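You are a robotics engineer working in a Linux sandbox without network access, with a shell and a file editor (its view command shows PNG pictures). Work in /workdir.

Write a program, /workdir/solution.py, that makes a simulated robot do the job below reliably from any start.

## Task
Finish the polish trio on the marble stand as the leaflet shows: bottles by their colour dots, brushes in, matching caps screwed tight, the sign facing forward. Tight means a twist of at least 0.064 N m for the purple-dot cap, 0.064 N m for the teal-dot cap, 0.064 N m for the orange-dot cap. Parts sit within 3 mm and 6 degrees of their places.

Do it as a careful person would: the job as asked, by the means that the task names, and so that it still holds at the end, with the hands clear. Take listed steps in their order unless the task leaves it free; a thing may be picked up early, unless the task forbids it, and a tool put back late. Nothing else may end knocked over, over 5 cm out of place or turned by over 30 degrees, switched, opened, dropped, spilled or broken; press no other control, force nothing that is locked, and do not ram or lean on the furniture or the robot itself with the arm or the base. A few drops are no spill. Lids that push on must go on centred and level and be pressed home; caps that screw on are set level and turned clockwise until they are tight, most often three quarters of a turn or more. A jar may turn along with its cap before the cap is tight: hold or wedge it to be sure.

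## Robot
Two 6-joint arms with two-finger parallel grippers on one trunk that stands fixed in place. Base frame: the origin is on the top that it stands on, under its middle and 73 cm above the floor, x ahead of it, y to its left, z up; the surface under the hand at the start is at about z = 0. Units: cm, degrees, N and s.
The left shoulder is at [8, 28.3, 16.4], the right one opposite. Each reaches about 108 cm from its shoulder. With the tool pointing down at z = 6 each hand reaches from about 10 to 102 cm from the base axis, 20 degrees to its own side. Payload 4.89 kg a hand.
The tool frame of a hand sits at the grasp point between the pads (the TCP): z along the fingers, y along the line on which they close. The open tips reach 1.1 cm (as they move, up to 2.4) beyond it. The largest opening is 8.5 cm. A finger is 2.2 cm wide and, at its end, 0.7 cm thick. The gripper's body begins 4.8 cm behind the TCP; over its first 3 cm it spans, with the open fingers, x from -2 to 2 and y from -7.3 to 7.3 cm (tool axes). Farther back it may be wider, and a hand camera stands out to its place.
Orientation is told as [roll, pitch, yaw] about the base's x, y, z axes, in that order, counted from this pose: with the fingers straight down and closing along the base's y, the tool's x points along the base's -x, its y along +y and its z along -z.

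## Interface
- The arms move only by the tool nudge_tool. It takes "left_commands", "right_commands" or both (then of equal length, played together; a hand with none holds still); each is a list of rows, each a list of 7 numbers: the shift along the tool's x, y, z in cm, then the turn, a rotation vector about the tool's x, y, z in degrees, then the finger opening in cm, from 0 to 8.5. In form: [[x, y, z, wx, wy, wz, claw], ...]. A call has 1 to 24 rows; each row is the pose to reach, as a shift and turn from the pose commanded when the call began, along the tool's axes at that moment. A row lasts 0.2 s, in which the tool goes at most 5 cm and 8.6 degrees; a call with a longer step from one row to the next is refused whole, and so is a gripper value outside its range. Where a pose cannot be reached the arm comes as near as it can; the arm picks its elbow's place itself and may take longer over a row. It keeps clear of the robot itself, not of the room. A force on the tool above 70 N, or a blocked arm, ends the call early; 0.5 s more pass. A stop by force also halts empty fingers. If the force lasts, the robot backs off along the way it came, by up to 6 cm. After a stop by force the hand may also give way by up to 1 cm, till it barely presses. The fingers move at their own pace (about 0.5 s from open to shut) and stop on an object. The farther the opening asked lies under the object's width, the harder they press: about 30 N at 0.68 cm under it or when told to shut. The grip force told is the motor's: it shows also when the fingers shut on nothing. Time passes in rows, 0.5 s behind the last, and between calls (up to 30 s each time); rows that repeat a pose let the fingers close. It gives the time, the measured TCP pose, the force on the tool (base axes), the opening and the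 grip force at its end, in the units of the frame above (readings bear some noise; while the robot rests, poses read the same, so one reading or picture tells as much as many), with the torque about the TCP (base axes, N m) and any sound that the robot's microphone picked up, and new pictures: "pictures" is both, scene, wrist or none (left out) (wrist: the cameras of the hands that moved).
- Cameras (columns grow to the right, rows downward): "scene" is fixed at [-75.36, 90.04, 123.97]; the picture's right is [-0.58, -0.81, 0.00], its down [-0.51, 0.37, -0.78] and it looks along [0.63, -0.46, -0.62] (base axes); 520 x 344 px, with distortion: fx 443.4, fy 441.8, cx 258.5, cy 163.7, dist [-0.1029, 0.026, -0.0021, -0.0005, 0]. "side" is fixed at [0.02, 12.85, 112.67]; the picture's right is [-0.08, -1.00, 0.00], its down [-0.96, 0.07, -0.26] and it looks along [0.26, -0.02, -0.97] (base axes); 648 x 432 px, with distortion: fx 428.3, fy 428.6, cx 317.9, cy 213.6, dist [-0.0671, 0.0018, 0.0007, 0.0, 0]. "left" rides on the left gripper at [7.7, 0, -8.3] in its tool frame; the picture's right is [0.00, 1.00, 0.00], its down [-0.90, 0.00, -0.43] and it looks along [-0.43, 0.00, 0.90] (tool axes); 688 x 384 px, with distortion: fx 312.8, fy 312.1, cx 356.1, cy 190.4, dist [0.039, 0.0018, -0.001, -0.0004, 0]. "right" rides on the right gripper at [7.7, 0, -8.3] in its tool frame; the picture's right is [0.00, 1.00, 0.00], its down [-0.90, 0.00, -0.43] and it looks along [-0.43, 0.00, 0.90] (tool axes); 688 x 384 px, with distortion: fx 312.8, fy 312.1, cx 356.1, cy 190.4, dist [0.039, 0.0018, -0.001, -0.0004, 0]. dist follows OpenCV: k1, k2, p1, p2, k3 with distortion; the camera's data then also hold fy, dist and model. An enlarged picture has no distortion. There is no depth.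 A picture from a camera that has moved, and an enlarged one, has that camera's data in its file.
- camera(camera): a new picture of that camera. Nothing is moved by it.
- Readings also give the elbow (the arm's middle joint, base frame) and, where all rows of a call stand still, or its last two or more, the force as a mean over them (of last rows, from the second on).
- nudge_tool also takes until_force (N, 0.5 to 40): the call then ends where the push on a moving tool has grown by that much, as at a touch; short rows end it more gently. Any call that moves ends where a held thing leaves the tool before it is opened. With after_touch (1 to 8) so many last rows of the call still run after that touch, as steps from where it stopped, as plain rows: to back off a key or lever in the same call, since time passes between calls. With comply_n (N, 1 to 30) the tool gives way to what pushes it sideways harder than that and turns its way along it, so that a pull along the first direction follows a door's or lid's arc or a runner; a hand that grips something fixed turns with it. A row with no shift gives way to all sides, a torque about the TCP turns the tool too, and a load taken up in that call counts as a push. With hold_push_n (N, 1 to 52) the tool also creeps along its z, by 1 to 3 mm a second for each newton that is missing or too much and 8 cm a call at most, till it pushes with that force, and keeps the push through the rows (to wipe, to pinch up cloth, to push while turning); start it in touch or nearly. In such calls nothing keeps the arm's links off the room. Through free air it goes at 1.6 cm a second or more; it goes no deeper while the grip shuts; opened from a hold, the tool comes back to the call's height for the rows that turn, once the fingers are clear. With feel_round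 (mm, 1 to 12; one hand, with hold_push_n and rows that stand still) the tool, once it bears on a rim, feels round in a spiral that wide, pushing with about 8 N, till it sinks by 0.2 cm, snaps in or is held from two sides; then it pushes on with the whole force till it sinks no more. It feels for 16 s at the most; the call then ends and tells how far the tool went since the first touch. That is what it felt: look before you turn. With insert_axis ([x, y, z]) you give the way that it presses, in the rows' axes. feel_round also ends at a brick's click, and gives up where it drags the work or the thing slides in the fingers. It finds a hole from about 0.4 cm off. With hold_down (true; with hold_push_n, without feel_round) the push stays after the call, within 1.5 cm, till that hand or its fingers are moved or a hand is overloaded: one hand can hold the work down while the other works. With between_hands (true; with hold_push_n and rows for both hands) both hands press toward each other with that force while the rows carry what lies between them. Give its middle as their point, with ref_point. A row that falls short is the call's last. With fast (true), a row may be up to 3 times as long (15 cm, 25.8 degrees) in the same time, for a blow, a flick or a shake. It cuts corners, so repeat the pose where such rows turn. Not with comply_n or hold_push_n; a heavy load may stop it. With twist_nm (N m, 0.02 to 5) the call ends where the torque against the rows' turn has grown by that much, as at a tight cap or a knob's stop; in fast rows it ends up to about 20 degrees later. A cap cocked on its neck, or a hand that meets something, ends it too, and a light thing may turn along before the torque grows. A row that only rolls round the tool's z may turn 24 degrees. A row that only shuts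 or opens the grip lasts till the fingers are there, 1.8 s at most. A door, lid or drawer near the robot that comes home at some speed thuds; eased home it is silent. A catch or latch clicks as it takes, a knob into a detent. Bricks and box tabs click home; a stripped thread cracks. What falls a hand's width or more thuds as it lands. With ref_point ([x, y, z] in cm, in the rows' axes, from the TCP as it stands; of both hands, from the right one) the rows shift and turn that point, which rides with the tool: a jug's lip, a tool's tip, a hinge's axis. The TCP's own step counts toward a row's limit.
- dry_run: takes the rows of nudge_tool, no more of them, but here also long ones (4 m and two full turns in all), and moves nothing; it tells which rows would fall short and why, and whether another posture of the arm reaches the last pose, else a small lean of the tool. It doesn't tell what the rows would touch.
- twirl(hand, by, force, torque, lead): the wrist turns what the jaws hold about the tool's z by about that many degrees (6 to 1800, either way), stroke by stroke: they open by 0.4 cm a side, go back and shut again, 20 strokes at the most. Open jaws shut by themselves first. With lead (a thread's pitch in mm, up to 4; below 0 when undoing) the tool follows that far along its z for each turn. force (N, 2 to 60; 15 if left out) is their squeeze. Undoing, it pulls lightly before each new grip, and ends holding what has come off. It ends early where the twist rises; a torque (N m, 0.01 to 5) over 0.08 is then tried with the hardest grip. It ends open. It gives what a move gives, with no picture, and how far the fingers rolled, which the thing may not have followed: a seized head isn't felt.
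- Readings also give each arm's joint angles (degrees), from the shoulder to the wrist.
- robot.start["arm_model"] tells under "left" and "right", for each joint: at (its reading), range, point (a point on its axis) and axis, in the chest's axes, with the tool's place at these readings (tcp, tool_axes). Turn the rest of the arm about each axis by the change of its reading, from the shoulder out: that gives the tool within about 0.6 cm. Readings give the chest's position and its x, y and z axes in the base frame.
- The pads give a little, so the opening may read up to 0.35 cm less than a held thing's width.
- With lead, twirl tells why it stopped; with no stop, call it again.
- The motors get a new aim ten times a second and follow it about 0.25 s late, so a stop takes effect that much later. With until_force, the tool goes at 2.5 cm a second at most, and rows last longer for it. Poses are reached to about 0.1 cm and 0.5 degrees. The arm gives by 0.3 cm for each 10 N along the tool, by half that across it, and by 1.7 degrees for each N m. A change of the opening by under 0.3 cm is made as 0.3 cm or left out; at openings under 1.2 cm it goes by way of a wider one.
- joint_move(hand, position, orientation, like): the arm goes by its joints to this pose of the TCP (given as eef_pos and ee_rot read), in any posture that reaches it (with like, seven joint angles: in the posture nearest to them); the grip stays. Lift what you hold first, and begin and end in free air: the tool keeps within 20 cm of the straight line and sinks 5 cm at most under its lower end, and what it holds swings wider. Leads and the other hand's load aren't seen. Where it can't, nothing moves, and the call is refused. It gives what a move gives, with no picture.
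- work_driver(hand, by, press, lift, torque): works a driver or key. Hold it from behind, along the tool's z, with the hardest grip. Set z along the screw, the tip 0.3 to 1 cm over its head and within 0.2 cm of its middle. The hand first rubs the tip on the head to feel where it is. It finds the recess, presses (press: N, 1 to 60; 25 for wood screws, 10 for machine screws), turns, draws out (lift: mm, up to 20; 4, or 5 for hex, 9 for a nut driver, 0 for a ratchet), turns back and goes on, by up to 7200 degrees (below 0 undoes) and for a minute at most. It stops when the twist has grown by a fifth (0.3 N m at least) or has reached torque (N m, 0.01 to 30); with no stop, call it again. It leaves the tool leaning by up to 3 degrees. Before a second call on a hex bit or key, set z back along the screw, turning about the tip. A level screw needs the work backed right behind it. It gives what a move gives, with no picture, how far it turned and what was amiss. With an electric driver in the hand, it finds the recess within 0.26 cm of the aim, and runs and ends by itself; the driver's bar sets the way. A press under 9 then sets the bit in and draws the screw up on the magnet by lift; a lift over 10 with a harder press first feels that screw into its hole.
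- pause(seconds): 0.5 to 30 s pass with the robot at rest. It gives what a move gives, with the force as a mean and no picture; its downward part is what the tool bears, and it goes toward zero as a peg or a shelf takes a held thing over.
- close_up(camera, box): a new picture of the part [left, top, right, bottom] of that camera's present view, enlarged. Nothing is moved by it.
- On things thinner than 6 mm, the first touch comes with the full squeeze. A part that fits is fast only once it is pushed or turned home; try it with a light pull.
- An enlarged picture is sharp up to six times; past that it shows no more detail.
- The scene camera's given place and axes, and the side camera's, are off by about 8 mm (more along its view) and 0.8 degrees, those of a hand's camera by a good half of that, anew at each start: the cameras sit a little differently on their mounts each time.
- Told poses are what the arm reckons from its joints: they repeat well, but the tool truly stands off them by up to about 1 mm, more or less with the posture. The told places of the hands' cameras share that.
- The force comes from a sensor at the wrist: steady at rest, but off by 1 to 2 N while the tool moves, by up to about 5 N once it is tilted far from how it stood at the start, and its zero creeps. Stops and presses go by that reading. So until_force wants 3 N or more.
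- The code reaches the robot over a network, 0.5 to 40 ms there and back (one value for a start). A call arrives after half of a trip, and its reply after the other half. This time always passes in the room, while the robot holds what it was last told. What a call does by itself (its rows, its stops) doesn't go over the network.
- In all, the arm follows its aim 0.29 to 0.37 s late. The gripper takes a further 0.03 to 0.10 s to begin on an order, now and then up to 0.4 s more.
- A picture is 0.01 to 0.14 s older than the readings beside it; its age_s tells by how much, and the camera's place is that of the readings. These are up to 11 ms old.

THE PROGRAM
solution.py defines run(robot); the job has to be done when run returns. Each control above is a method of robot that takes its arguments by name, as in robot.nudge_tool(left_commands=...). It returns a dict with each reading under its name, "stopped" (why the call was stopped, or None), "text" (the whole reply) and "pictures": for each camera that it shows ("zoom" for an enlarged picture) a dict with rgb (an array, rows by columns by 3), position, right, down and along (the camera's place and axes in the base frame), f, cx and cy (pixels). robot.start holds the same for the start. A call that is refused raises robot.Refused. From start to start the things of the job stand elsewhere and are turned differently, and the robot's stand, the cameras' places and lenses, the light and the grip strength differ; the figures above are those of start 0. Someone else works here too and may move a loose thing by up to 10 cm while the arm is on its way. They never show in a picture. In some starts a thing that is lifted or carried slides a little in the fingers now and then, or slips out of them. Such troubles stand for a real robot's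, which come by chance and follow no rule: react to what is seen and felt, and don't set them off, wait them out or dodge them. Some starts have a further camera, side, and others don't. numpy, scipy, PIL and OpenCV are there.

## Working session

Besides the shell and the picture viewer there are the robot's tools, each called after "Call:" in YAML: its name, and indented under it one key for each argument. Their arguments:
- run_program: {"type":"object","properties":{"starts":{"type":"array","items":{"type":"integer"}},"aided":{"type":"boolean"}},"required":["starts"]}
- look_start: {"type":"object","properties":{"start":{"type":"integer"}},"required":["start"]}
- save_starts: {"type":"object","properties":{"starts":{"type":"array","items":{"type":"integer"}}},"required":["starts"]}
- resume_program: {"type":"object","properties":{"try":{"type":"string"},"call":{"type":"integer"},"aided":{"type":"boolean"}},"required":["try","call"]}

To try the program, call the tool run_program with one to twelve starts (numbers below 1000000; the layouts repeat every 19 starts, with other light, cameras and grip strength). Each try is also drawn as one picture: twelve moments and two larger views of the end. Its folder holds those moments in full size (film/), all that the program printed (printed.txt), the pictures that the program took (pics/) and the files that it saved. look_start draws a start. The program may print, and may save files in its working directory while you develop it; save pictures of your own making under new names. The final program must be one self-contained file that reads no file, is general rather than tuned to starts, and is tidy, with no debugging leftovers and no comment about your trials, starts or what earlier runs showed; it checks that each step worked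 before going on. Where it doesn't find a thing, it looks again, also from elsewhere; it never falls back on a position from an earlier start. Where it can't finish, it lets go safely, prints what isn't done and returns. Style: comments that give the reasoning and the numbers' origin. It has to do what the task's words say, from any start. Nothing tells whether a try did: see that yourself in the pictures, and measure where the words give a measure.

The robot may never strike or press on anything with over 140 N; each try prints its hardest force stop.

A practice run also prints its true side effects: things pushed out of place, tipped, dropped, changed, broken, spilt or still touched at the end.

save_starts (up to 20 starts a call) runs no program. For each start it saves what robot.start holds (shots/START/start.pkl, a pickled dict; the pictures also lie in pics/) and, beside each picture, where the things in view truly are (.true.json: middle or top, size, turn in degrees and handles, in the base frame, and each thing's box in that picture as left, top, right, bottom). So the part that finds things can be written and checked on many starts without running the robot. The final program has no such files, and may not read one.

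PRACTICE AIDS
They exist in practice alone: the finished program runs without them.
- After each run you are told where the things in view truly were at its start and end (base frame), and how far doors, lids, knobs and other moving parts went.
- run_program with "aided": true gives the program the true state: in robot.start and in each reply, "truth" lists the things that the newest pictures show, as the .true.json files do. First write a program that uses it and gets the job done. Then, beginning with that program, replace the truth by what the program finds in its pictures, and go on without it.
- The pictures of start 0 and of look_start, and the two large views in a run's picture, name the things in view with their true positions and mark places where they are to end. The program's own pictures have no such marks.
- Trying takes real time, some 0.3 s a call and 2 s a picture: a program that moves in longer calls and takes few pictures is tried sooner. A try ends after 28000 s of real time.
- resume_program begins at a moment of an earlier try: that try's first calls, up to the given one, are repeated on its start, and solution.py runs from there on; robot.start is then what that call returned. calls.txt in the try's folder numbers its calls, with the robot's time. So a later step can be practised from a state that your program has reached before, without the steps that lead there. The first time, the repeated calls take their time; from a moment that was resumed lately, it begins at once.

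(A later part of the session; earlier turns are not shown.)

```bash
cd /workdir && cat dev/src/00_head.py dev/src/05_dims.py dev/src/10_geometry.py dev/src/20_arm.py dev/src/30_room.py
```

```text
"""Finish the polish trio."""
import cv2
import numpy as np
from scipy import ndimage
from scipy.optimize import least_squares
from scipy.spatial.transform import Rotation

STAND_HALF = np.array([4.4, 9.5, 1.4])
# ---------------------------------------------------------------------------------------------
# Geometry. A pose is a 4 x 4 matrix; stacks of poses are handled at once.
# ---------------------------------------------------------------------------------------------
X, Y, Z = np.eye(3)
TOOL_DOWN = np.diag([-1.0, 1.0, -1.0])  # the tool's axes at roll = pitch = yaw = 0


def unit(v):
    return v / np.linalg.norm(v, axis=-1, keepdims=True)


def turn(axis, degrees):
    return Rotation.from_rotvec(np.multiply.outer(np.radians(degrees), axis)).as_matrix()


def pose(place=(0, 0, 0), axes=np.eye(3)):
    place, axes = np.asarray(place, float), np.asarray(axes, float)
    out = np.zeros(np.broadcast_shapes(place.shape[:-1], axes.shape[:-2]) + (4, 4))
    out[..., :3, :3], out[..., :3, 3], out[..., 3, 3] = axes, place, 1
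    return out


def shifted(at, by):
    """The pose moved by a vector of the base frame."""
    return pose(at[..., :3, 3] + by, at[..., :3, :3])


def placed(at, points):
    """Points given in the frame of a pose, in the frame that the pose is given in."""
    return points @ np.swapaxes(at[..., :3, :3], -1, -2) + at[..., None, :3, 3]


def gap(a, b):
    """Distance (cm) and angle (degrees) between two poses."""
    cosine = (np.sum(a[..., :3, :3] * b[..., :3, :3], axis=(-1, -2)) - 1) / 2
    return (np.linalg.norm(a[..., :3, 3] - b[..., :3, 3], axis=-1),
            np.degrees(np.arccos(np.clip(cosine, -1, 1))))


def between(a, b, shares):
    """Poses on the straight way from a to b."""
    swing = Rotation.from_matrix(a[:3, :3].T @ b[:3, :3]).as_rotvec()
    return pose(a[:3, 3] + np.outer(shares, b[:3, 3] - a[:3, 3]),
                a[:3, :3] @ Rotation.from_rotvec(np.outer(shares, swing)).as_matrix())


def heading(v):
    return np.degrees(np.arctan2(v[..., 1], v[..., 0]))


def tilt(at):
    """Degrees between the pose's z axis and straight up."""
    return np.degrees(np.arccos(np.clip(at[..., 2, 2], -1, 1)))


def grid(xs, ys, zs):
    return np.stack(np.meshgrid(xs, ys, zs, indexing="ij"), -1).reshape(-1, 3).astype(float)


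def balls(centres, radius):
    """Rows of x, y, z, radius: the form in which the robot and its load meet obstacles."""
    centres = np.asarray(centres, float)
    return np.concatenate([centres, np.full(centres.shape[:-1] + (1,), radius)], -1)


def rod(a, b, radius, count):
    return balls(np.linspace(a, b, count, axis=-2), radius)


def ball_gap(a, b):
    """The least gap between two sets of balls."""
    ca, cb = a[..., :3], b[..., :3]
    squares = ((ca ** 2).sum(-1)[..., None] + (cb ** 2).sum(-1)[..., None, :]
               - 2 * ca @ np.swapaxes(cb, -1, -2))
    return (np.sqrt(np.maximum(squares, 0)) - a[..., 3:] - b[..., None, :, 3]).min((-1, -2))


# ---------------------------------------------------------------------------------------------
# The arms: kinematics and bulk. Lengths and ranges follow from robot.start["arm_model"].
# ---------------------------------------------------------------------------------------------
SIDE = {"left": 1, "right": -1}
OTHER = {"left": "right", "right": "left"}
UPPER_ARM, FOREARM, WRIST_LINK, TOOL_LENGTH, WRIST_INSET = 42.5, 39.2, 10.0, 24.2, 13.4
# The joint ranges less a few degrees, and short of the stretched elbow and the straight wrist,
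# where a small move of the tool would need a large one of the joints.
JOINT_LOW = np.array([-160, -90, 15, -60, 18, -171])
JOINT_HIGH = np.array([160, 105, 160, 267, 162, 171])
# The idle arm stands tall, its shoulder turned back, so the other one reaches all of the table.
PARK_JOINTS = np.array([45.0, 0, 42, 87, 135, 45])
OPEN = 8.5
CAMERA_PLACE, CAMERA_SLANT = np.array([7.7, 0, -8.3]), 25.5  # in the tool's frame, as told


def arm_root(hand):
    return np.array([6.0, 42.0 * SIDE[hand], 16.4])


def pan_axes(hand, pan):
    """Level unit vectors: along the arm, and across it toward the robot's middle."""
    out = np.concatenate([np.cos(pan), -SIDE[hand] * np.sin(pan), 0 * pan], -1)
    return out, -SIDE[hand] * np.cross(Z, out)


def forward(hand, joints):
    """For rows of joint angles: tool poses, and balls round the upper and the lower links."""
    pan, lift, bend, pitch, swing, roll = np.radians(np.atleast_2d(joints)).T[..., None]
    out, inward = pan_axes(hand, pan)
    root = arm_root(hand) + 0 * out
    elbow = root + 0.7 * inward + UPPER_ARM * (np.sin(lift) * out + np.cos(lift) * Z)
    wrist = elbow + FOREARM * (np.sin(lift + bend) * out + np.cos(lift + bend) * Z)
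    corner = wrist + (WRIST_INSET - 0.7) * inward
    link = np.cos(lift + bend - pitch) * out - np.sin(lift + bend - pitch) * Z
    tool_z = np.cos(swing) * inward + SIDE[hand] * np.sin(swing) * np.cross(link, inward)
    tool_x = SIDE[hand] * np.sin(roll) * np.cross(tool_z, link) - np.cos(roll) * link
    knuckle = corner + WRIST_LINK * link
    tool = pose(knuckle + TOOL_LENGTH * tool_z,
                np.stack([tool_x, np.cross(tool_z, tool_x), tool_z], -1))
    upper = np.concatenate([  # radii of the housings and tubes as the cameras show them
        rod(root - 16 * Z, root - 16 * Z, 7.4, 1), rod(root - 10 * Z, root + 2 * Z, 6.2, 4),
        rod(root + 4 * inward, root + 15.8 * inward, 6.2, 4),
        rod(root + 13.8 * inward, elbow + 13.1 * inward, 5.0, 11)], 1)
    lower = np.concatenate([
        rod(elbow + 2 * inward, elbow + 14 * inward, 5.8, 3), rod(elbow, wrist, 4.0, 10),
        rod(wrist - 2 * inward, corner, 4.2, 4), rod(corner, corner + 11 * link, 4.2, 4),
        rod(knuckle - 2 * tool_z, knuckle + 9 * tool_z, 4.2, 4)], 1)
    return tool, upper, lower


def inverse(hand, tools):
    """Joint angles for tool poses in the start's posture (elbow up); NaN where out of range."""
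    tools = np.reshape(tools, (-1, 4, 4))
    tool_x, tool_z = tools[:, :3, 0], tools[:, :3, 2]
    knuckle = tools[:, :3, 3] - TOOL_LENGTH * tool_z - arm_root(hand)
    with np.errstate(invalid="ignore", divide="ignore"):
        pan = (-SIDE[hand] * np.arctan2(knuckle[:, 1], knuckle[:, 0])
               - np.arcsin(WRIST_INSET / np.maximum(np.hypot(*knuckle[:, :2].T), 1e-6)))
        out, inward = pan_axes(hand, pan[:, None])
        swing = np.arccos(np.sum(tool_z * inward, 1))
        slope = np.arctan2(-np.sum(tool_z * out, 1), -tool_z[:, 2])
        link = np.cos(slope)[:, None] * out - np.sin(slope)[:, None] * Z
        wrist = knuckle - WRIST_LINK * link
        reach, rise = np.sum(wrist * out, 1), wrist[:, 2]
        bend = np.arccos((reach ** 2 + rise ** 2 - UPPER_ARM ** 2 - FOREARM ** 2)
                         / (2 * UPPER_ARM * FOREARM))
        lift = np.arctan2(reach, rise) - np.arctan2(FOREARM * np.sin(bend),
                                                    UPPER_ARM + FOREARM * np.cos(bend))
        roll = np.arctan2(SIDE[hand] * np.sum(tool_x * np.cross(tool_z, link), 1),
                          -np.sum(tool_x * link, 1))
        joints = np.degrees(np.stack([pan, lift, bend, lift + bend - slope, swing, roll], 1))
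        # The knuckle has to stay 8 cm ahead of the pan axis, or the pan joint whips round.
        good = (((joints > JOINT_LOW) & (joints < JOINT_HIGH)).all(1)
                & (np.sum(knuckle * out, 1) > 8))
    joints[~good] = np.nan
    return joints


def tip_reach(opening):
    """How far the finger tips lie beyond the TCP: they swing on links of 5.75 cm."""
    return np.sqrt(5.75 ** 2 - (opening / 2 - 0.57) ** 2) - 3.3


def hand_bulk(opening):
    """Balls round the gripper in the tool's frame; the pads' edges are exact points."""
    half, tip = opening / 2, tip_reach(opening)
    knee = np.array([0, 5.0 + 0.2 * opening, -7.6 - 0.2 * (opening - 3)])
    finger = np.concatenate([
        balls(grid(np.linspace(-1.1, 1.1, 5), [half, half + 0.75], [tip]), 0),
        balls(grid([-1.1, 1.1], [half, half + 0.75], tip - np.arange(0.6, 3.8, 0.6)), 0),
        balls(grid([-0.75, 0, 0.75], [half + 1.4], tip - np.arange(0.6, 3.8, 1.0)), 0),
        balls(grid([-1, 0, 1], [half + 1.0], [tip - 4.5]), 0.9),
        balls(grid([-0.4, 0.4], [half + 2.4], [tip - 5.1]), 0.9),
        rod([0, half + 2.4, tip - 5.1], knee + [0, 0.4, 0], 1.2, 4)[1:]])
    return np.concatenate([
        finger, finger * [1, -1, 1, 1],
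        balls(grid([0], [-2.2, 0, 2.2], [-7.0]), 2.4),  # palm
        rod([0, 0, -11.0], [0, 0, -13.5], 4.3, 2),  # body
        balls(grid([-4.3], [0], [-9.9, -11.6]), 2.3),  # the box on its back
        balls([[8.5, 0, -10.6]], 2.8), balls([[5.5, 0, -12.2]], 1.3)])  # camera and strut


# ---------------------------------------------------------------------------------------------
# The room. The robot keeps clear of itself only, so every move is checked against this model.
# ---------------------------------------------------------------------------------------------
# The mast of the robot's head, measured in pictures: foot, leaning pole and head, and a bracket.
MAST = np.concatenate([rod([0, 0, 1], [0, 0, 4], 5.0, 2), rod([0, 0, 9], [-13, 0, 76], 2.4, 24),
                       balls([[-12, 0, 86]], 12)])
MAST_BRACKET = (pose([-2.4, 0, 9.1]), np.array([9.8, 2.8, 1.7]))
LINK_MARGIN = 1.2  # the links are modelled less exactly than the fingers
SELF_MARGIN = 1.3  # the robot itself halts about 1 cm short of its own body
CELL = 0.25  # the maps of the table: cell size, first cell, and cell centres
MAP_CORNER = np.array([-6.0, -56.0])
MAP = grid(np.arange(-6, 54, CELL), np.arange(-56, 56, CELL), [0]).reshape(240, 448, 3)
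CLUTTER_HEIGHT = 2.3  # the tallest loose things of the other job near the parts


def map_value(layer, points):
    cells = np.moveaxis((points[..., :2] - MAP_CORNER) / CELL, -1, 0)
    return ndimage.map_coordinates(layer, cells, order=1, mode="nearest")


class Room:
    """Named boxes (pose of the middle, half sizes), the table, and low clutter on it."""

    def __init__(self):
        self.boxes = {"bracket": MAST_BRACKET,
                      # Until the table has been seen, all that may stand on it is one block.
                      "unseen": (pose([54, 0, 0]), np.array([30, 150, 14])),
                      "leaflets": (pose([75, 0, 0]), np.array([25, 150, 27]))}
        self.clutter = np.full(MAP.shape[:2], 99.0)  # level distance to the nearest clutter

    def furnish(self, stand):
        """The stand and what lies round it: the leaflets' feet are 13 cm or more behind its
        middle and they lean back by 30 degrees; the window sill is 38 cm behind it and the
        wall 60 cm to its right."""
        x, y = stand[:2, 3]
        slope = pose([x + 13, 0, 0], turn(Y, 30))
        self.boxes.update(
            stand=(stand @ pose(Z * STAND_HALF[2]), STAND_HALF),
            leaflets=(slope @ pose([15, 0, 16]), np.array([15, 150, 16])),
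            window=(pose([x + 58, 0, 0]), np.array([20, 150, 150])),
            wall=(pose([0, y - 80, 0]), np.array([150, 20, 150])))

    def distance(self, points, skip=(), table=True):
        level, above = map_value(self.clutter, points), points[..., 2] - CLUTTER_HEIGHT
        least = np.where(level > 0, np.hypot(level, np.maximum(above, 0)), above)
        if table:
            least = np.minimum(least, points[..., 2])
        for name, (at, half) in self.boxes.items():
            if name not in skip:
                over = np.abs((points - at[:3, 3]) @ at[:3, :3]) - half
                outside = np.linalg.norm(np.maximum(over, 0), axis=-1)
                least = np.minimum(least, np.where(outside > 0, outside, over.max(-1)))
        return least

    def ball_gap(self, bulk, skip=(), table=True):
        return (self.distance(bulk[..., :3], skip, table) - bulk[..., 3]).min(-1)


def carried(tools, bulk):
    """Balls of the tool's frame in the base frame, for each tool pose."""
    centres = placed(tools, bulk[:, :3])
    return np.concatenate([centres, np.broadcast_to(bulk[:, 3:], centres[..., :1].shape)], -1)


def arm_bulk(hand, joints, opening):
    tool, upper, lower = forward(hand, joints)
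    return np.concatenate([upper, lower, carried(tool, hand_bulk(opening))], 1)[0]
```

```bash
cd /workdir && cat dev/src/40_rig.py dev/collect.py; for s in 0 4 8 9 12 13; do echo == $s; cat runs/009_start$s/printed.txt | head -20; done
```

```text
# ---------------------------------------------------------------------------------------------
# Moving.
# ---------------------------------------------------------------------------------------------
class Setback(Exception):
    """A step did not work out. The caller looks again and tries anew."""


ROW_CM, ROW_DEGREES, MAX_ROWS = 4.2, 7.6, 24  # a little under the limits of nudge_tool
TRAVEL_MARGIN = 1.5


class Rig:
    """The two arms. One works while the other is parked."""

    def __init__(self, robot, room):
        self.robot, self.room, self.state = robot, room, robot.start
        self.asked = {hand: OPEN for hand in SIDE}  # the finger openings last asked for
        self.load = {hand: np.zeros((0, 4)) for hand in SIDE}  # balls round what is held
        self.active = None
        self.random = np.random.default_rng(0)

    def tool(self, hand):
        axes = Rotation.from_euler("xyz", self.state[hand + "_ee_rot"], degrees=True).as_matrix()
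        return pose(self.state[hand + "_eef_pos"], axes @ TOOL_DOWN)

    def joints(self, hand):
        return np.delete(self.state[hand + "_joint angles"], 2)  # the third is a dummy

    def width(self, hand):
        return self.state[hand + "_width"]

    def clearance(self, hand, joints, opening, load=(), skip=(), other=None):
        """For rows of joint angles, the room that is left (cm); -9 for rows out of reach.
        The other arm counts as parked unless its joints are given."""
        joints = np.atleast_2d(joints)
        result = np.full(len(joints), -9.0)
        idle = arm_bulk(OTHER[hand], PARK_JOINTS if other is None else other, OPEN)
        body = np.concatenate([idle[idle[:, 3] > 1], MAST])
        bulk = np.concatenate([hand_bulk(opening), np.reshape(load, (-1, 4))])
        reachable = np.flatnonzero(np.isfinite(joints[:, 0]))
        for first in range(0, len(reachable), 200):
            rows = reachable[first:first + 200]
            tool, upper, lower = forward(hand, joints[rows])
            gripper = carried(tool, bulk)
            links = np.concatenate([upper[:, 8:], lower], 1)  # all but the foot and shoulder
            result[rows] = np.min([
                self.room.ball_gap(gripper, skip),
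                self.room.ball_gap(links, skip) - LINK_MARGIN,
                ball_gap(np.concatenate([gripper, links], 1), body) - SELF_MARGIN,
                ball_gap(np.concatenate([gripper, lower[:, 11:]], 1), upper) - SELF_MARGIN,
                ball_gap(gripper, lower[:, :15]) - SELF_MARGIN], 0)
        return result

    def play(self, hand, poses, **guards):
        """Runs the tool through the poses. Returns why it stopped early, or None."""
        for first in range(0, len(poses), MAX_ROWS):
            steps = np.linalg.inv(self.tool(hand)) @ poses[first:first + MAX_ROWS]
            turns = Rotation.from_matrix(steps[:, :3, :3]).as_rotvec(degrees=True)
            rows = np.c_[steps[:, :3, 3], turns, np.full(len(steps), self.asked[hand])]
            try:
                self.state = self.robot.nudge_tool(**{hand + "_commands": rows.tolist()}, **guards)
            except self.robot.Refused as refusal:
                raise Setback(f"a move was refused: {refusal}")
            if self.state["stopped"]:
                return self.state["stopped"]
        return None

    def line(self, hand, goal, step=2.0, **guards):
        """Straight to the goal, in rows of at most step cm."""
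        start = self.tool(hand)
        cm, degrees = gap(start, goal)
        count = int(max(cm / step, degrees / ROW_DEGREES)) + 1
        return self.play(hand, between(start, goal, np.arange(1, count + 1) / count), **guards)

    def settle(self, hand, goal, cm=0.04, degrees=0.25):
        """Takes out the servo's rest error: rows count from the commanded pose, so a row made
        from the measured one adds just what is missing."""
        for _ in range(3):
            off, turned = gap(self.tool(hand), goal)
            if off < cm and turned < degrees:
                return
            self.line(hand, goal)

    def fingers(self, hand, opening):
        self.asked[hand] = float(np.clip(opening, 0, OPEN))
        self.play(hand, np.stack([self.tool(hand)] * 2))

    def route(self, hand, goal):
        """Joint angles along a free way to the goal, or None. Tries the straight way in joint
        space, then detours, which keep the tool's slope so that an open bottle stays upright."""
        start = self.joints(hand)

        def room_along(way):
            return self.clearance(hand, way, self.width(hand), self.load[hand],
                                  other=self.joints(OTHER[hand]))

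        ends = room_along([start, goal])
        for attempt in range(400):
            shares = [[], [0.5], [0, 1], [0.2, 0.8]][min(attempt, 1 + attempt % 3)]
            stops = start + np.outer(shares, goal - start)
            swerve = self.random.normal(size=(len(stops), 6)) * (4 + attempt / 10)
            swerve *= [1, 1, 1, 0, 0, 2 * (attempt > 40)]
            swerve[:, 1] -= 3 + attempt / 40  # leaning back lifts the hand
            swerve[:, 3] = swerve[:, 1] + swerve[:, 2]
            corners = np.vstack([start, stops + swerve, goal])
            way = np.vstack([np.linspace(a, b, int(np.abs(b - a).max() / 1.5) + 2)
                             for a, b in zip(corners, corners[1:])])
            tools = forward(hand, way)[0]
            # The margin grows from what the ends allow, by 2 mm for each cm away from them.
            needed = np.min([np.full(len(way), TRAVEL_MARGIN)] + [
                ends[i] - 0.15 + 0.2 * gap(tools, tools[-i])[0] for i in (0, 1)], 0)
            inner = np.abs(way - start).max(1) > 8
            if (np.isfinite(inverse(hand, tools[inner])).all()
                    and (room_along(way[::6]) > needed[::6]).all()
                    and (room_along(way) > needed).all()):
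                return way
        return None

    def travel(self, hand, goal):
        """Through free air to a tool pose."""
        if self.active != hand:
            self.park()
            self.active = hand
        joints = inverse(hand, goal)[0]
        way = self.route(hand, joints) if np.isfinite(joints).all() else None
        if way is None:
            raise Setback("no free way")
        tools = forward(hand, way)[0]
        cm, degrees = gap(tools[:-1], tools[1:])
        # Rows are counted along the way, and the first and last are short, to start softly.
        spent = np.r_[0, np.cumsum(np.maximum(cm / ROW_CM, degrees / ROW_DEGREES) + 1e-9)]
        count = int(spent[-1]) + 1
        marks = spent[-1] * np.r_[0.3, np.arange(1, count), count - 0.3, count] / count
        rows = np.stack([np.interp(marks, spent, column) for column in way.T], 1)
        stopped = self.play(hand, forward(hand, rows)[0])
        if stopped or gap(self.tool(hand), goal)[0] > 1.0:
            raise Setback(f"the arm did not arrive: {stopped}")

    def park(self):
        if self.active:
            self.travel(self.active, forward(self.active, PARK_JOINTS)[0][0])
            self.active = None

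    def rise(self):
        """The hands may start close to the leaflets: first straight up past their top edges."""
        for hand in SIDE:
            tool = self.tool(hand)
            self.line(hand, shifted(tool, Z * max(0, 36 - tool[2, 3])), ROW_CM)
        for hand in SIDE:
            self.active = hand
            self.park()


import pickle
def viewpoints(target, distance, slant, azimuth):
    axes = turn(Z, azimuth) @ turn(Y, CAMERA_SLANT - np.asarray(slant,float)) @ TOOL_DOWN
    return pose(target - axes @ (distance * turn(Y, -CAMERA_SLANT) @ Z + CAMERA_PLACE), axes)
def run(robot):
    room=Room(); rig=Rig(robot,room); LOG=[]; TR={}
    def note(r):
        for t in r.get('truth') or []:
            TR[(t['name'],round(t['centre'][0]),round(t['centre'][1]))]=t
    note(robot.start)
    def shot(h,tag,pt=None,size=None):
        if pt is None: r=robot.camera(camera=h); P=r['pictures'][h]
        else:
            C=rig.tool(h)@pose(CAMERA_PLACE,turn(Y,-CAMERA_SLANT)@turn(Z,90)); d=(np.array(pt)-C[:3,3])@C[:3,:3]
            u=356+313*d[0]/d[2]; v=190+313*d[1]/d[2]; hw=max(58,size/2*313/d[2]); hh=hw*384/688
            u=np.clip(u,hw,688-hw); v=np.clip(v,hh,384-hh)
            r=robot.close_up(camera=h,box=[int(u-hw),int(v-hh),int(u+hw),int(v+hh)]); P=r['pictures']['zoom']
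        note(r); P=dict(P); P['png']=cv2.imencode('.png',P.pop('rgb'))[1]
        LOG.append(dict(tag=tag,h=h,pic=P,pt=pt,state={k:v for k,v in rig.state.items() if k not in('pictures','text','truth')}))
    def look(h,tag,pt,dist,n,size,slants=(25.5,45),skip=()):
        sl,az=grid(slants,np.arange(0,360,15),[0])[:,:2].T
        T=viewpoints(np.array(pt),dist,sl,az); q=inverse(h,T); c=rig.clearance(h,q,OPEN)
        cam=placed(T,CAMERA_PLACE[None])[:,0]; d=unit(cam-pt)
        sight=np.array(pt)+d[:,None]*np.linspace(3,dist-2,16)[:,None]
        ok=(c>1.5)&(room.distance(sight,skip,False).min(1)>0.8)&(ball_gap(balls(sight,1.5),np.concatenate([MAST]+[forward(x,PARK_JOINTS)[1][0][:5] for x in SIDE]))>0)
        got=[]
        for k in range(n):
            sc=-np.nan_to_num(np.abs(q-rig.joints(h)).max(1))/15-sl/8
            if got: sc=sc+np.minimum(np.degrees(np.arccos(np.clip(d@d[got].T,-1,1))).min(1),45)
            sc[~ok]=-1e9; i=sc.argmax()
            if not ok[i]: print('no view',tag,h); break
            ok[i]=False
            try: rig.travel(h,T[i])
            except Setback as e: print('setback',tag,h,e,q[i].round()); continue
            got.append(i); shot(h,tag,pt,size)
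    try:
        rig.rise()
        for h in ('left','right'):
            s=SIDE[h]
            for (x,y,sl,az) in [(30,22,0,0),(30,2,0,0),(32,10,25,-40),(14,2,10,-80),(20,-18,20,-90)]:
                T=viewpoints(np.array([x,y*s,0]),46,sl,az*s)
                try: rig.travel(h,T); shot(h,'survey')
                except Setback as e: print('setback',h,x,y,e)
        things=list(TR.values())
        st=[t for t in things if 'marble' in t['name']][0]; room.furnish(pose(st['centre'][:2]+[0])); del room.boxes['unseen']
        for i,t in enumerate(things):
            if any(w in t['name'] for w in('rack','sign','rest','fan stand')): room.boxes[i]=(pose(t['centre'],turn(Z,t['yaw'])),np.array(t['size'])/2)
            if 'polish bottle' in t['name'] or 'cap' in t['name']: room.boxes[i]=(pose(t['centre']),np.array([1.5,1.5,(t['foot_top_z'][1]-t['foot_top_z'][0])/2]))
            if 'rack' in t['name']: room.boxes[i]=(pose(t['centre'],turn(Z,t['yaw']+90))@pose([5,0,.8]),np.array([1.4,6.8,3.7]))
        dot=np.array(st['centre'])+[-3.58,0,1.4]
        for h in ('right','left'):
            s=SIDE[h]
            for d,sl,az in [(21,25.5,0),(21,25.5,60),(21,25.5,-60),(21,25.5,-120*s),(32,0,-45*s),(21,45,-45*s)]:
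                try: rig.travel(h,viewpoints(dot,d,sl,az)); shot(h,'cal',dot,24)
                except Setback as e: print('setback cal',h,d,sl,az,e)
        def arm(t):
            c=t['centre']; near='left' if c[1]>0 else 'right'
            return near if np.hypot(*(c[:2]-arm_root(near)[:2]))>26 else OTHER[near]
        for h in ('left','right'):
            for i,t in enumerate(things):
                if arm(t)!=h: continue
                if 'polish bottle' in t['name']: look(h,('bottle',t),t['centre'],21,4,14,skip=[i])
                if 'cap' in t['name']: look(h,('cap',t),t['centre'],21,4,14,skip=[i])
                if 'rack' in t['name']: look(h,('rack',t),placed(room.boxes[i][0],np.array([[0,0,3.]]))[0],20,3,20,(25.5,),skip=[i])
                if 'sign' in t['name']:
                    for az in (-40,0,40):
                        try: rig.travel(h,viewpoints(np.array(t['centre'])+[0,0,1],28,40,t['yaw']+90+az)); shot(h,('sign',t),np.array(t['centre'])+[0,0,1],26)
                        except Setback as e: print('setback sign',az,e)
    finally:
        pickle.dump((LOG,list(TR.values())),open('log.pkl','wb'))
== 0
== 4
== 8
== 9
== 12
== 13
```

Call:
run_program:
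  starts: [1,2,5,6,7,15,16,17]
  aided: true

```text
start 1: the program ran to its end; ended at 205 s after 115 calls; force stops 0; side effects: none; picture: runs/010_start1/film.png
truly, at the start (base frame, cm): open polish bottle middle [28.6, 12.3, 3.3], turned -81.0 degrees; open polish bottle middle [26.9, 23.6, 3.3], turned -175.0 degrees; polish brush middle [38.5, -25.5, 4.4], turned -90.0 degrees; open polish bottle middle [21.7, 10.6, 3.3], turned -155.0 degrees; polish brush middle [38.5, -29.7, 4.4], turned -90.0 degrees; header sign middle [35.5, 16.4, 6.4], turned -89.0 degrees; purple-dot cap middle [35.5, -16.4, 1.3], turned 146.0 degrees; teal-dot cap middle [19.3, -17.0, 1.0], turned -96.0 degrees; orange-dot cap middle [26.6, -38.3, 1.0], turned 78.0 degrees; leaflet middle [56.6, -0.8, 13.3], turned -86.0 degrees; leaflet middle [58.4, 56.5, 13.3], turned -90.0 degrees; marble bottle stand middle [31.0, -5.0, 1.4], turned -90.0 degrees; brush rack middle [33.5, -25.5, 2.9], turned -90.0 degrees; swatch stick middle [39.9, 34.8, 1.8], turned -89.0 degrees; swatch stick middle [36.3, 34.8, 1.8], turned -90.0 degrees; bottle board middle [28.5, 16.3, 1.3], turned -89.0 degrees
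truly, at the end (base frame, cm): open polish bottle middle [28.6, 12.3, 3.3], turned -81.0 degrees; polish brush middle [38.5, -21.3, 4.4], turned -90.0 degrees; open polish bottle middle [26.9, 23.6, 3.3], turned -175.0 degrees; polish brush middle [38.5, -25.5, 4.4], turned -90.0 degrees; open polish bottle middle [21.8, 18.0, 3.3], turned -143.0 degrees; polish brush middle [38.5, -29.7, 4.4], turned -90.0 degrees; header sign middle [35.5, 16.4, 6.4], turned -89.0 degrees; purple-dot cap middle [35.5, -16.4, 1.3], turned 146.0 degrees; teal-dot cap middle [19.3, -17.0, 1.0], turned -96.0 degrees; orange-dot cap middle [26.6, -38.3, 1.0], turned 78.0 degrees; brush rack middle [33.5, -25.5, 2.9], turned -90.0 degrees; marble bottle stand middle [31.0, -5.0, 1.4], turned -90.0 degrees; leaflet middle [56.6, -0.8, 13.3], turned -86.0 degrees
truly, parts that move: window sash turns from 0 (shut) to 80 (open) degrees: 0 at the start, 0 to 0 on the way, 0 at the end

start 2: the program ran to its end; ended at 199 s after 114 calls; force stops 0; side effects: none; picture: runs/010_start2/film.png
truly, at the start (base frame, cm): open polish bottle middle [31.2, 13.9, 3.3], turned 172.0 degrees; open polish bottle middle [33.5, 22.3, 3.3], turned -94.0 degrees; open polish bottle middle [18.3, 13.4, 2.7], turned 169.0 degrees; header sign middle [41.6, 18.4, 6.4], turned -88.0 degrees; purple-dot cap middle [34.6, -16.3, 1.0], turned 123.0 degrees; teal-dot cap middle [28.3, -27.6, 2.5], turned -83.0 degrees; orange-dot cap middle [7.8, -22.4, 1.0], turned -139.0 degrees; leaflet middle [59.3, -3.0, 13.3], turned -88.0 degrees; leaflet middle [58.4, 56.5, 13.3], turned -90.0 degrees; swatch stick middle [39.9, 34.8, 1.8], turned -89.0 degrees; swatch stick middle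 [36.3, 34.8, 1.8], turned -90.0 degrees; brush rack middle [35.0, -26.7, 2.9], turned -83.0 degrees; knurled knob middle [38.5, 47.5, 0.7], turned -90.0 degrees; swatch stick middle [32.6, 34.8, 1.8], turned -91.0 degrees; marble bottle stand middle [31.0, -5.0, 1.4], turned -90.0 degrees; stick rest middle [31.0, 35.0, 0.8], turned -90.0 degrees
truly, at the end (base frame, cm): open polish bottle middle [31.2, 13.9, 3.3], turned 172.0 degrees; polish brush middle [39.4, -21.9, 4.4], turned -83.0 degrees; open polish bottle middle [33.5, 22.3, 3.3], turned -94.0 degrees; polish brush middle [40.0, -26.0, 4.4], turned -83.0 degrees; open polish bottle middle [18.3, 13.4, 2.7], turned 169.0 degrees; polish brush middle [40.5, -30.2, 4.4], turned -83.0 degrees; header sign middle [41.6, 18.4, 6.4], turned -88.0 degrees; purple-dot cap middle [34.6, -16.3, 1.0], turned 123.0 degrees; teal-dot cap middle [28.3, -27.6, 2.5], turned -83.0 degrees; orange-dot cap middle [7.8, -22.4, 1.0], turned -139.0 degrees; brush rack middle [35.0, -26.7, 2.9], turned -83.0 degrees; marble bottle stand middle [31.0, -5.0, 1.4], turned -90.0 degrees; leaflet middle [59.3, -3.0, 13.3], turned -88.0 degrees

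start 5: the program ran to its end; ended at 206 s after 117 calls; force stops 0; side effects: none; picture: runs/010_start5/film.png
truly, at the start (base frame, cm): open polish bottle middle [28.7, 16.6, 3.3], turned -74.0 degrees; polish brush middle [29.8, -15.9, 4.4], turned -96.0 degrees; open polish bottle middle [23.5, 25.1, 3.3], turned 114.0 degrees; polish brush middle [29.4, -20.1, 4.4], turned -96.0 degrees; open polish bottle middle [22.2, 14.6, 3.3], turned 159.0 degrees; polish brush middle [28.9, -24.3, 4.4], turned -96.0 degrees; header sign middle [35.1, 21.6, 6.4], turned -82.0 degrees; purple-dot cap middle [22.4, -14.8, 2.5], turned -96.0 degrees; teal-dot cap middle [16.7, -16.6, 1.6], turned -126.0 degrees; orange-dot cap middle [25.4, -25.2, 1.6], turned -180.0 degrees; leaflet middle [58.4, 61.5, 13.3], turned -90.0 degrees; knurled knob middle [38.5, 52.5, 0.7], turned -90.0 degrees; leaflet middle [56.9, -10.5, 13.3], turned -92.0 degrees; swatch stick middle [39.9, 39.8, 1.8], turned -89.0 degrees; swatch stick middle [36.3, 39.8, 1.8], turned -90.0 degrees; spacer collar middle [41.0, 61.5, 0.5], turned -90.0 degrees
truly, at the end (base frame, cm): open polish bottle middle [28.7, 16.6, 3.3], turned -74.0 degrees; polish brush middle [29.8, -15.9, 4.4], turned -96.0 degrees; open polish bottle middle [23.5, 25.1, 3.3], turned 114.0 degrees; polish brush middle [29.4, -20.1, 4.4], turned -96.0 degrees; open polish bottle middle [22.2, 14.6, 3.3], turned 159.0 degrees; polish brush middle [28.9, -24.3, 4.4], turned -96.0 degrees; header sign middle [35.1, 21.6, 6.4], turned -82.0 degrees; purple-dot cap middle [22.4, -14.8, 2.5], turned -96.0 degrees; teal-dot cap middle [16.7, -16.6, 1.6], turned -126.0 degrees; orange-dot cap middle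 [25.4, -25.2, 1.6], turned -180.0 degrees; brush rack middle [24.4, -19.6, 2.9], turned -96.0 degrees; marble bottle stand middle [31.0, 0.0, 1.4], turned -90.0 degrees; leaflet middle [56.9, -10.5, 13.3], turned -92.0 degrees; bottle board middle [28.1, 20.6, 1.3], turned -82.0 degrees

start 6: the program ran to its end; ended at 209 s after 114 calls; force stops 0; side effects: none; picture: runs/010_start6/film.png
truly, at the start (base frame, cm): open polish bottle middle [31.5, 18.8, 3.3], turned -137.0 degrees; open polish bottle middle [28.1, 27.8, 3.3], turned -33.0 degrees; open polish bottle middle [12.2, 19.5, 2.7], turned -31.0 degrees; header sign middle [37.8, 24.7, 6.4], turned -95.0 degrees; purple-dot cap middle [37.3, 4.2, 1.0], turned 5.0 degrees; teal-dot cap middle [21.4, -16.1, 2.5], turned -108.0 degrees; orange-dot cap middle [16.2, -17.0, 1.3], turned 138.0 degrees; leaflet middle [53.4, 66.5, 13.3], turned -90.0 degrees; leaflet middle [55.1, 4.9, 13.3], turned -89.0 degrees; marble bottle stand middle [26.0, 5.0, 1.4], turned -90.0 degrees; swatch stick middle [34.9, 44.8, 1.8], turned -89.0 degrees; swatch stick middle [31.3, 44.8, 1.8], turned -90.0 degrees; bottle board middle [30.8, 25.4, 1.3], turned -95.0 degrees; brush rack middle [27.9, -18.2, 2.9], turned -108.0 degrees; stick rest middle [26.0, 45.0, 0.8], turned -90.0 degrees
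truly, at the end (base frame, cm): open polish bottle middle [31.5, 18.8, 3.3], turned -137.0 degrees; polish brush middle [33.9, -15.7, 4.4], turned -108.0 degrees; open polish bottle middle [28.1, 27.8, 3.3], turned -33.0 degrees; polish brush middle [32.6, -19.7, 4.4], turned -108.0 degrees; open polish bottle middle [12.2, 19.5, 2.7], turned -31.0 degrees; polish brush middle [31.4, -23.7, 4.4], turned -108.0 degrees; header sign middle [37.8, 24.7, 6.4], turned -95.0 degrees; purple-dot cap middle [37.3, 4.2, 1.0], turned 5.0 degrees; teal-dot cap middle [21.4, -16.1, 2.5], turned -108.0 degrees; orange-dot cap middle [16.2, -17.0, 1.3], turned 138.0 degrees; brush rack middle [27.9, -18.2, 2.9], turned -108.0 degrees; marble bottle stand middle [26.0, 5.0, 1.4], turned -90.0 degrees; leaflet middle [55.1, 4.9, 13.3], turned -89.0 degrees
setback right 32 10 the arm did not arrive: stopped in row 8 (right hand): the arm was blocked; the commanded pose is now the measured one
setback right 14 2 the arm did not arrive: stopped in row 2 (right hand): the arm was blocked (forearm on something outside); the commanded pose is now the measured one

start 7: the program ran to its end; ended at 195 s after 114 calls; force stops 0; side effects: none; picture: runs/010_start7/film.png
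truly, at the start (base frame, cm): open polish bottle middle [30.2, 8.8, 3.3], turned 153.0 degrees; open polish bottle middle [33.4, 19.0, 3.3], turned 13.0 degrees; open polish bottle middle [20.6, 12.3, 2.7], turned 123.0 degrees; header sign middle [41.7, 15.8, 6.4], turned -91.0 degrees; purple-dot cap middle [29.4, -15.5, 1.0], turned 90.0 degrees; teal-dot cap middle [24.0, -26.1, 1.6], turned 64.0 degrees; orange-dot cap middle [37.2, -38.8, 1.0], turned -80.0 degrees; leaflet middle [62.5, -5.5, 13.3], turned -89.0 degrees; leaflet middle [58.4, 56.5, 13.3], turned -90.0 degrees; marble bottle stand middle [31.0, -5.0, 1.4], turned -90.0 degrees; swatch stick middle [39.9, 34.8, 1.8], turned -89.0 degrees; brush rack middle [33.5, -25.5, 2.9], turned -90.0 degrees; swatch stick middle [36.3, 34.8, 1.8], turned -90.0 degrees; knurled knob middle [38.5, 47.5, 0.7], turned -90.0 degrees; swatch stick middle [32.6, 34.8, 1.8], turned -91.0 degrees; bottle board middle [34.7, 15.9, 1.3], turned -91.0 degrees
truly, at the end (base frame, cm): open polish bottle middle [30.2, 8.8, 3.3], turned 153.0 degrees; polish brush middle [38.5, -21.3, 4.4], turned -90.0 degrees; open polish bottle middle [33.4, 19.0, 3.3], turned 13.0 degrees; polish brush middle [38.5, -25.5, 4.4], turned -90.0 degrees; open polish bottle middle [20.6, 12.3, 2.7], turned 123.0 degrees; polish brush middle [38.5, -29.7, 4.4], turned -90.0 degrees; header sign middle [41.7, 15.8, 6.4], turned -91.0 degrees; purple-dot cap middle [29.4, -15.5, 1.0], turned 90.0 degrees; teal-dot cap middle [24.0, -26.1, 1.6], turned 64.0 degrees; orange-dot cap middle [37.2, -38.8, 1.0], turned -80.0 degrees; brush rack middle [33.5, -25.5, 2.9], turned -90.0 degrees; marble bottle stand middle [31.0, -5.0, 1.4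], turned -90.0 degrees; leaflet middle [62.5, -5.5, 13.3], turned -89.0 degrees

start 15: the program ran to its end; ended at 209 s after 113 calls; force stops 0; side effects: none; picture: runs/010_start15/film.png
truly, at the start (base frame, cm): open polish bottle middle [30.4, 26.5, 3.3], turned 75.0 degrees; polish brush middle [40.5, -10.6, 4.4], turned -88.0 degrees; open polish bottle middle [34.6, 31.4, 3.3], turned -103.0 degrees; polish brush middle [40.7, -14.8, 4.4], turned -88.0 degrees; open polish bottle middle [4.3, 10.5, 2.7], turned 102.0 degrees; polish brush middle [40.8, -19.0, 4.4], turned -88.0 degrees; header sign middle [42.0, 26.2, 6.4], turned -97.0 degrees; purple-dot cap middle [31.8, -8.2, 1.6], turned -151.0 degrees; teal-dot cap middle [28.6, -16.5, 1.6], turned -92.0 degrees; orange-dot cap middle [24.3, -28.4, 1.0], turned -169.0 degrees; swatch stick middle [39.9, 44.8, 1.8], turned -89.0 degrees; swatch stick middle [36.3, 44.8, 1.8], turned -90.0 degrees; swatch stick middle [32.6, 44.8, 1.8], turned -91.0 degrees; knurled knob middle [38.5, 57.5, 0.7], turned -90.0 degrees; leaflet middle [58.4, 66.5, 13.3], turned -90.0 degrees; swatch stick middle [29.4, 44.8, 1.8], turned -89.0 degrees
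truly, at the end (base frame, cm): open polish bottle middle [30.4, 26.5, 3.3], turned 75.0 degrees; polish brush middle [40.5, -10.6, 4.4], turned -88.0 degrees; open polish bottle middle [34.6, 31.4, 3.3], turned -103.0 degrees; polish brush middle [40.7, -14.8, 4.4], turned -88.0 degrees; open polish bottle middle [4.3, 10.5, 2.7], turned 102.0 degrees; polish brush middle [40.8, -19.0, 4.4], turned -88.0 degrees; header sign middle [42.0, 26.2, 6.4], turned -97.0 degrees; purple-dot cap middle [31.8, -8.2, 1.6], turned -151.0 degrees; teal-dot cap middle [28.6, -16.5, 1.6], turned -92.0 degrees; orange-dot cap middle [24.3, -28.4, 1.0], turned -169.0 degrees; brush rack middle [35.7, -14.9, 2.9], turned -88.0 degrees; leaflet middle [58.9, 0.2, 13.3], turned -89.0 degrees; marble bottle stand middle [31.0, 5.0, 1.4], turned -90.0 degrees
setback right 32 10 the arm did not arrive: stopped in row 9 (right hand): the arm was blocked; the commanded pose is now the measured one
setback right 14 2 the arm did not arrive: stopped in row 3 (right hand): the arm was blocked (forearm on something outside); the commanded pose is now the measured one

start 16: the program ran to its end; ended at 201 s after 116 calls; force stops 0; side effects: none; picture: runs/010_start16/film.png
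truly, at the start (base frame, cm): open polish bottle middle [38.7, 1.0, 3.1], turned -133.0 degrees; polish brush middle [35.5, -27.2, 4.4], turned -101.0 degrees; open polish bottle middle [38.7, 13.3, 3.3], turned -88.0 degrees; polish brush middle [34.7, -31.3, 4.4], turned -101.0 degrees; open polish bottle middle [6.2, -6.0, 2.7], turned 72.0 degrees; polish brush middle [34.0, -35.4, 4.4], turned -101.0 degrees; header sign middle [43.2, 9.5, 6.4], turned -90.0 degrees; purple-dot cap middle [28.2, -25.5, 2.5], turned -101.0 degrees; teal-dot cap middle [21.7, -29.1, 1.6], turned -66.0 degrees; orange-dot cap middle [19.6, -36.1, 1.6], turned 128.0 degrees; swatch stick middle [39.8, 29.8, 1.8], turned -89.0 degrees; swatch stick middle [36.2, 29.8, 1.8], turned -90.0 degrees; leaflet middle [59.5, -6.5, 13.3], turned -93.0 degrees; bottle board middle [36.2, 9.5, 1.3], turned -90.0 degrees; swatch stick middle [32.6, 29.8, 1.8], turned -91.0 degrees; brush rack middle [29.8, -30.4, 2.9], turned -101.0 degrees
truly, at the end (base frame, cm): open polish bottle middle [38.7, 1.0, 3.1], turned -133.0 degrees; polish brush middle [35.5, -27.2, 4.4], turned -101.0 degrees; open polish bottle middle [38.7, 13.3, 3.3], turned -88.0 degrees; polish brush middle [34.7, -31.3, 4.4], turned -101.0 degrees; open polish bottle middle [6.2, -6.0, 2.7], turned 72.0 degrees; polish brush middle [34.0, -35.4, 4.4], turned -101.0 degrees; header sign middle [43.2, 9.5, 6.4], turned -90.0 degrees; purple-dot cap middle [28.2, -25.5, 2.5], turned -101.0 degrees; teal-dot cap middle [21.7, -29.1, 1.6], turned -66.0 degrees; orange-dot cap middle [19.6, -36.1, 1.6], turned 128.0 degrees; brush rack middle [29.8, -30.4, 2.9], turned -101.0 degrees; marble bottle stand middle [31.0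, -10.0, 1.4], turned -90.0 degrees; leaflet middle [59.5, -6.5, 13.3], turned -93.0 degrees; bottle board middle [36.2, 9.5, 1.3], turned -90.0 degrees

start 17: the program ran to its end; ended at 208 s after 116 calls; force stops 0; side effects: none; picture: runs/010_start17/film.png
truly, at the start (base frame, cm): open polish bottle middle [28.6, 4.7, 3.3], turned -135.0 degrees; open polish bottle middle [27.4, 14.6, 3.3], turned -103.0 degrees; polish brush middle [28.9, -35.7, 4.4], turned -118.0 degrees; open polish bottle middle [12.4, 3.6, 1.5], turned -109.0 degrees; polish brush middle [26.9, -39.4, 4.4], turned -118.0 degrees; header sign middle [34.8, 9.5, 6.4], turned -97.0 degrees; purple-dot cap middle [30.2, -21.6, 1.0], turned -149.0 degrees; teal-dot cap middle [10.5, -24.1, 1.0], turned 152.0 degrees; orange-dot cap middle [13.7, -33.0, 1.6], turned -80.0 degrees; leaflet middle [55.0, -10.9, 13.3], turned -87.0 degrees; leaflet middle [53.4, 51.5, 13.3], turned -90.0 degrees; marble bottle stand middle [26.0, -10.0, 1.4], turned -90.0 degrees; swatch stick middle [34.9, 29.8, 1.8], turned -89.0 degrees; brush rack middle [24.5, -33.3, 2.9], turned -118.0 degrees; swatch stick middle [31.3, 29.8, 1.8], turned -90.0 degrees; knurled knob middle [33.5, 42.5, 0.7], turned -90.0 degrees
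truly, at the end (base frame, cm): open polish bottle middle [28.6, 4.7, 3.3], turned -135.0 degrees; polish brush middle [30.8, -32.0, 4.4], turned -118.0 degrees; open polish bottle middle [27.4, 14.6, 3.3], turned -103.0 degrees; polish brush middle [28.9, -35.7, 4.4], turned -118.0 degrees; open polish bottle middle [12.4, 3.6, 1.5], turned -109.0 degrees; polish brush middle [26.9, -39.4, 4.4], turned -118.0 degrees; header sign middle [34.8, 9.5, 6.4], turned -97.0 degrees; purple-dot cap middle [30.2, -21.6, 1.0], turned -149.0 degrees; teal-dot cap middle [10.5, -24.1, 1.0], turned 152.0 degrees; orange-dot cap middle [13.7, -33.0, 1.6], turned -80.0 degrees; brush rack middle [24.5, -33.3, 2.9], turned -118.0 degrees; marble bottle stand middle [26.0, -10.0, 1.4], turned -90.0 degrees; leaflet middle [55.0, -10.9, 13.3], turned -87.0 degrees; bottle board middle [27.9, 10.3, 1.3], turned -97.0 degrees
truly, parts that move: window sash turns from 0 (shut) to 80 (open) degrees: 0 at the start, 0 to 0 on the way, 0 at the end
```

View /workdir/runs/010_start15/film.png

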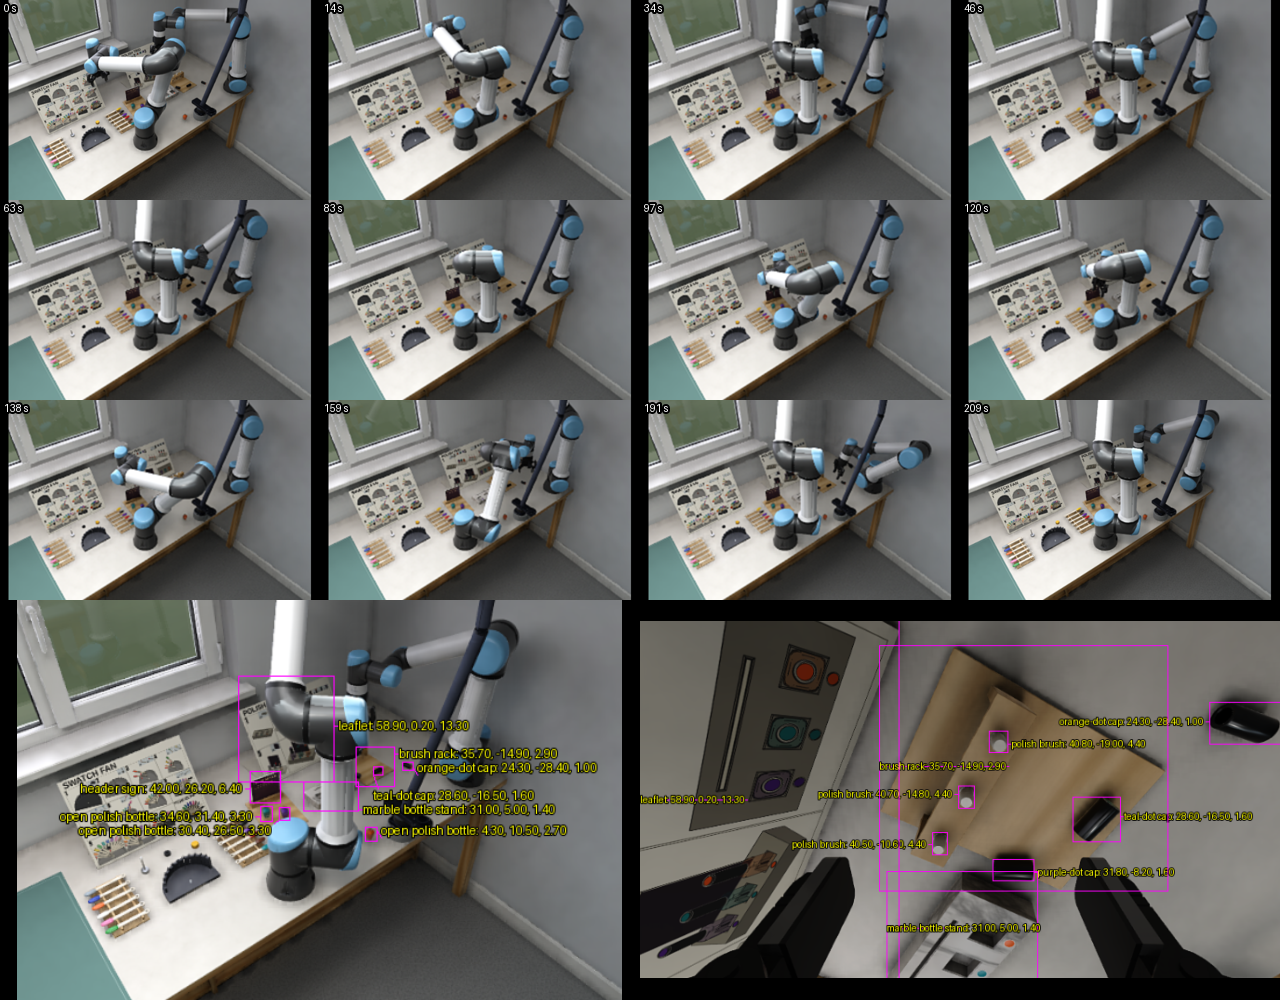

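```bash
cd /workdir && head -40 runs/010_start15/calls.txt | cut -c1-200; ls runs/010_start15 runs/010_start15/pics | head -40; cat dev/mm.py dev/mock.py
```

```text
1 1.3 s nudge_tool
2 2.2 s nudge_tool
3 6.4 s nudge_tool
4 10.8 s nudge_tool
5 14.5 s nudge_tool
6 14.5 s camera
7 16.6 s nudge_tool
8 16.7 s camera
9 19.2 s nudge_tool
10 19.2 s camera
11 21.6 s nudge_tool
12 21.6 s camera
13 23.5 s nudge_tool
14 23.6 s camera
15 28.1 s nudge_tool
16 31.9 s nudge_tool
17 31.9 s camera
18 34.0 s nudge_tool
19 34.1 s camera
20 36.2 s nudge_tool
21 37.2 s nudge_tool
22 39.9 s nudge_tool
23 40.0 s camera
24 43.5 s nudge_tool
25 43.5 s close_up
26 46.3 s nudge_tool
27 46.3 s close_up
28 50.7 s nudge_tool
29 50.7 s close_up
30 56.3 s nudge_tool
31 57.4 s nudge_tool
32 57.4 s close_up
33 60.8 s nudge_tool
34 60.8 s close_up
35 63.1 s nudge_tool
36 63.2 s close_up
37 68.5 s nudge_tool
38 73.5 s nudge_tool
39 73.5 s close_up
40 76.2 s nudge_tool
runs/010_start15:
calls.txt
film
film.png
log.pkl
pics
printed.txt
solution.py

runs/010_start15/pics:
000_left.json
000_left.png
000_right.json
000_right.png
000_scene.json
000_scene.png
000_side.json
000_side.png
008_left.json
008_left.png
010_left.json
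010_left.png
012_left.json
012_left.png
015_left.json
015_left.png
017_left.json
017_left.png
021_right.json
021_right.png
024_right.json
024_right.png
029_right.json
029_right.png
031_zoom.json
031_zoom.png
034_zoom.json
034_zoom.png
036_zoom.json
036_zoom.png
import sys,cv2,numpy as np
# usage: mm.py out cols [r] files...   (r: rotate 180)
out=sys.argv[1]; cols=int(sys.argv[2]); fs=sys.argv[3:]
rot=fs[0]=='r'
if rot: fs=fs[1:]
ims=[]
for f in fs:
    im=cv2.imread(f)
    if rot: im=im[::-1,::-1].copy()
    c=np.zeros((384,688,3),np.uint8); s=min(384/im.shape[0],688/im.shape[1])
    if abs(s-1)>.02: im=cv2.resize(im,None,fx=s,fy=s,interpolation=cv2.INTER_AREA)
    im=im[:384,:688]; c[:im.shape[0],:im.shape[1]]=im
    cv2.putText(c,'/'.join(f.split('/')[-3::2]) if f.count('/')>2 else f,(4,14),0,.45,(0,255,255),1); ims.append(c)
while len(ims)%cols: ims.append(ims[0]*0)
cv2.imwrite(out,np.vstack([np.hstack(ims[i:i+cols]) for i in range(0,len(ims),cols)]))
import pickle
class Mock:
    class Refused(Exception): pass
    def __init__(s,start):
        s.start=pickle.load(open(f'shots/{start}/start.pkl','rb')); s.state=dict(s.start); s.rows=0
    def nudge_tool(s,**k):
        for h in SIDE:
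            rows=k.get(h+'_commands')
            if not rows: continue
            rows=np.array(rows); d=np.diff(np.vstack([np.zeros(7),rows]),axis=0); s.rows+=len(rows)
            if np.linalg.norm(d[:,:3],axis=1).max()>5 : raise s.Refused('cm')
            Rr=Rotation.from_rotvec(np.vstack([np.zeros(3),rows[:,3:6]]),degrees=True)
            if np.degrees((Rr[:-1].inv()*Rr[1:]).magnitude()).max()>8.6: raise s.Refused('deg')
            T=pose(s.state[h+'_eef_pos'],Rotation.from_euler('xyz',s.state[h+'_ee_rot'],degrees=True).as_matrix()@TOOL_DOWN)@pose(rows[-1,:3],Rr[-1].as_matrix())
            s.state=dict(s.state); s.state[h+'_eef_pos']=T[:3,3].tolist(); s.state[h+'_ee_rot']=Rotation.from_matrix(T[:3,:3]@TOOL_DOWN).as_euler('xyz',degrees=True).tolist()
            s.state[h+'_joint angles']=np.insert(inverse(h,T)[0],2,0).tolist(); s.state[h+'_width']=rows[-1,6]
        return s.state
```

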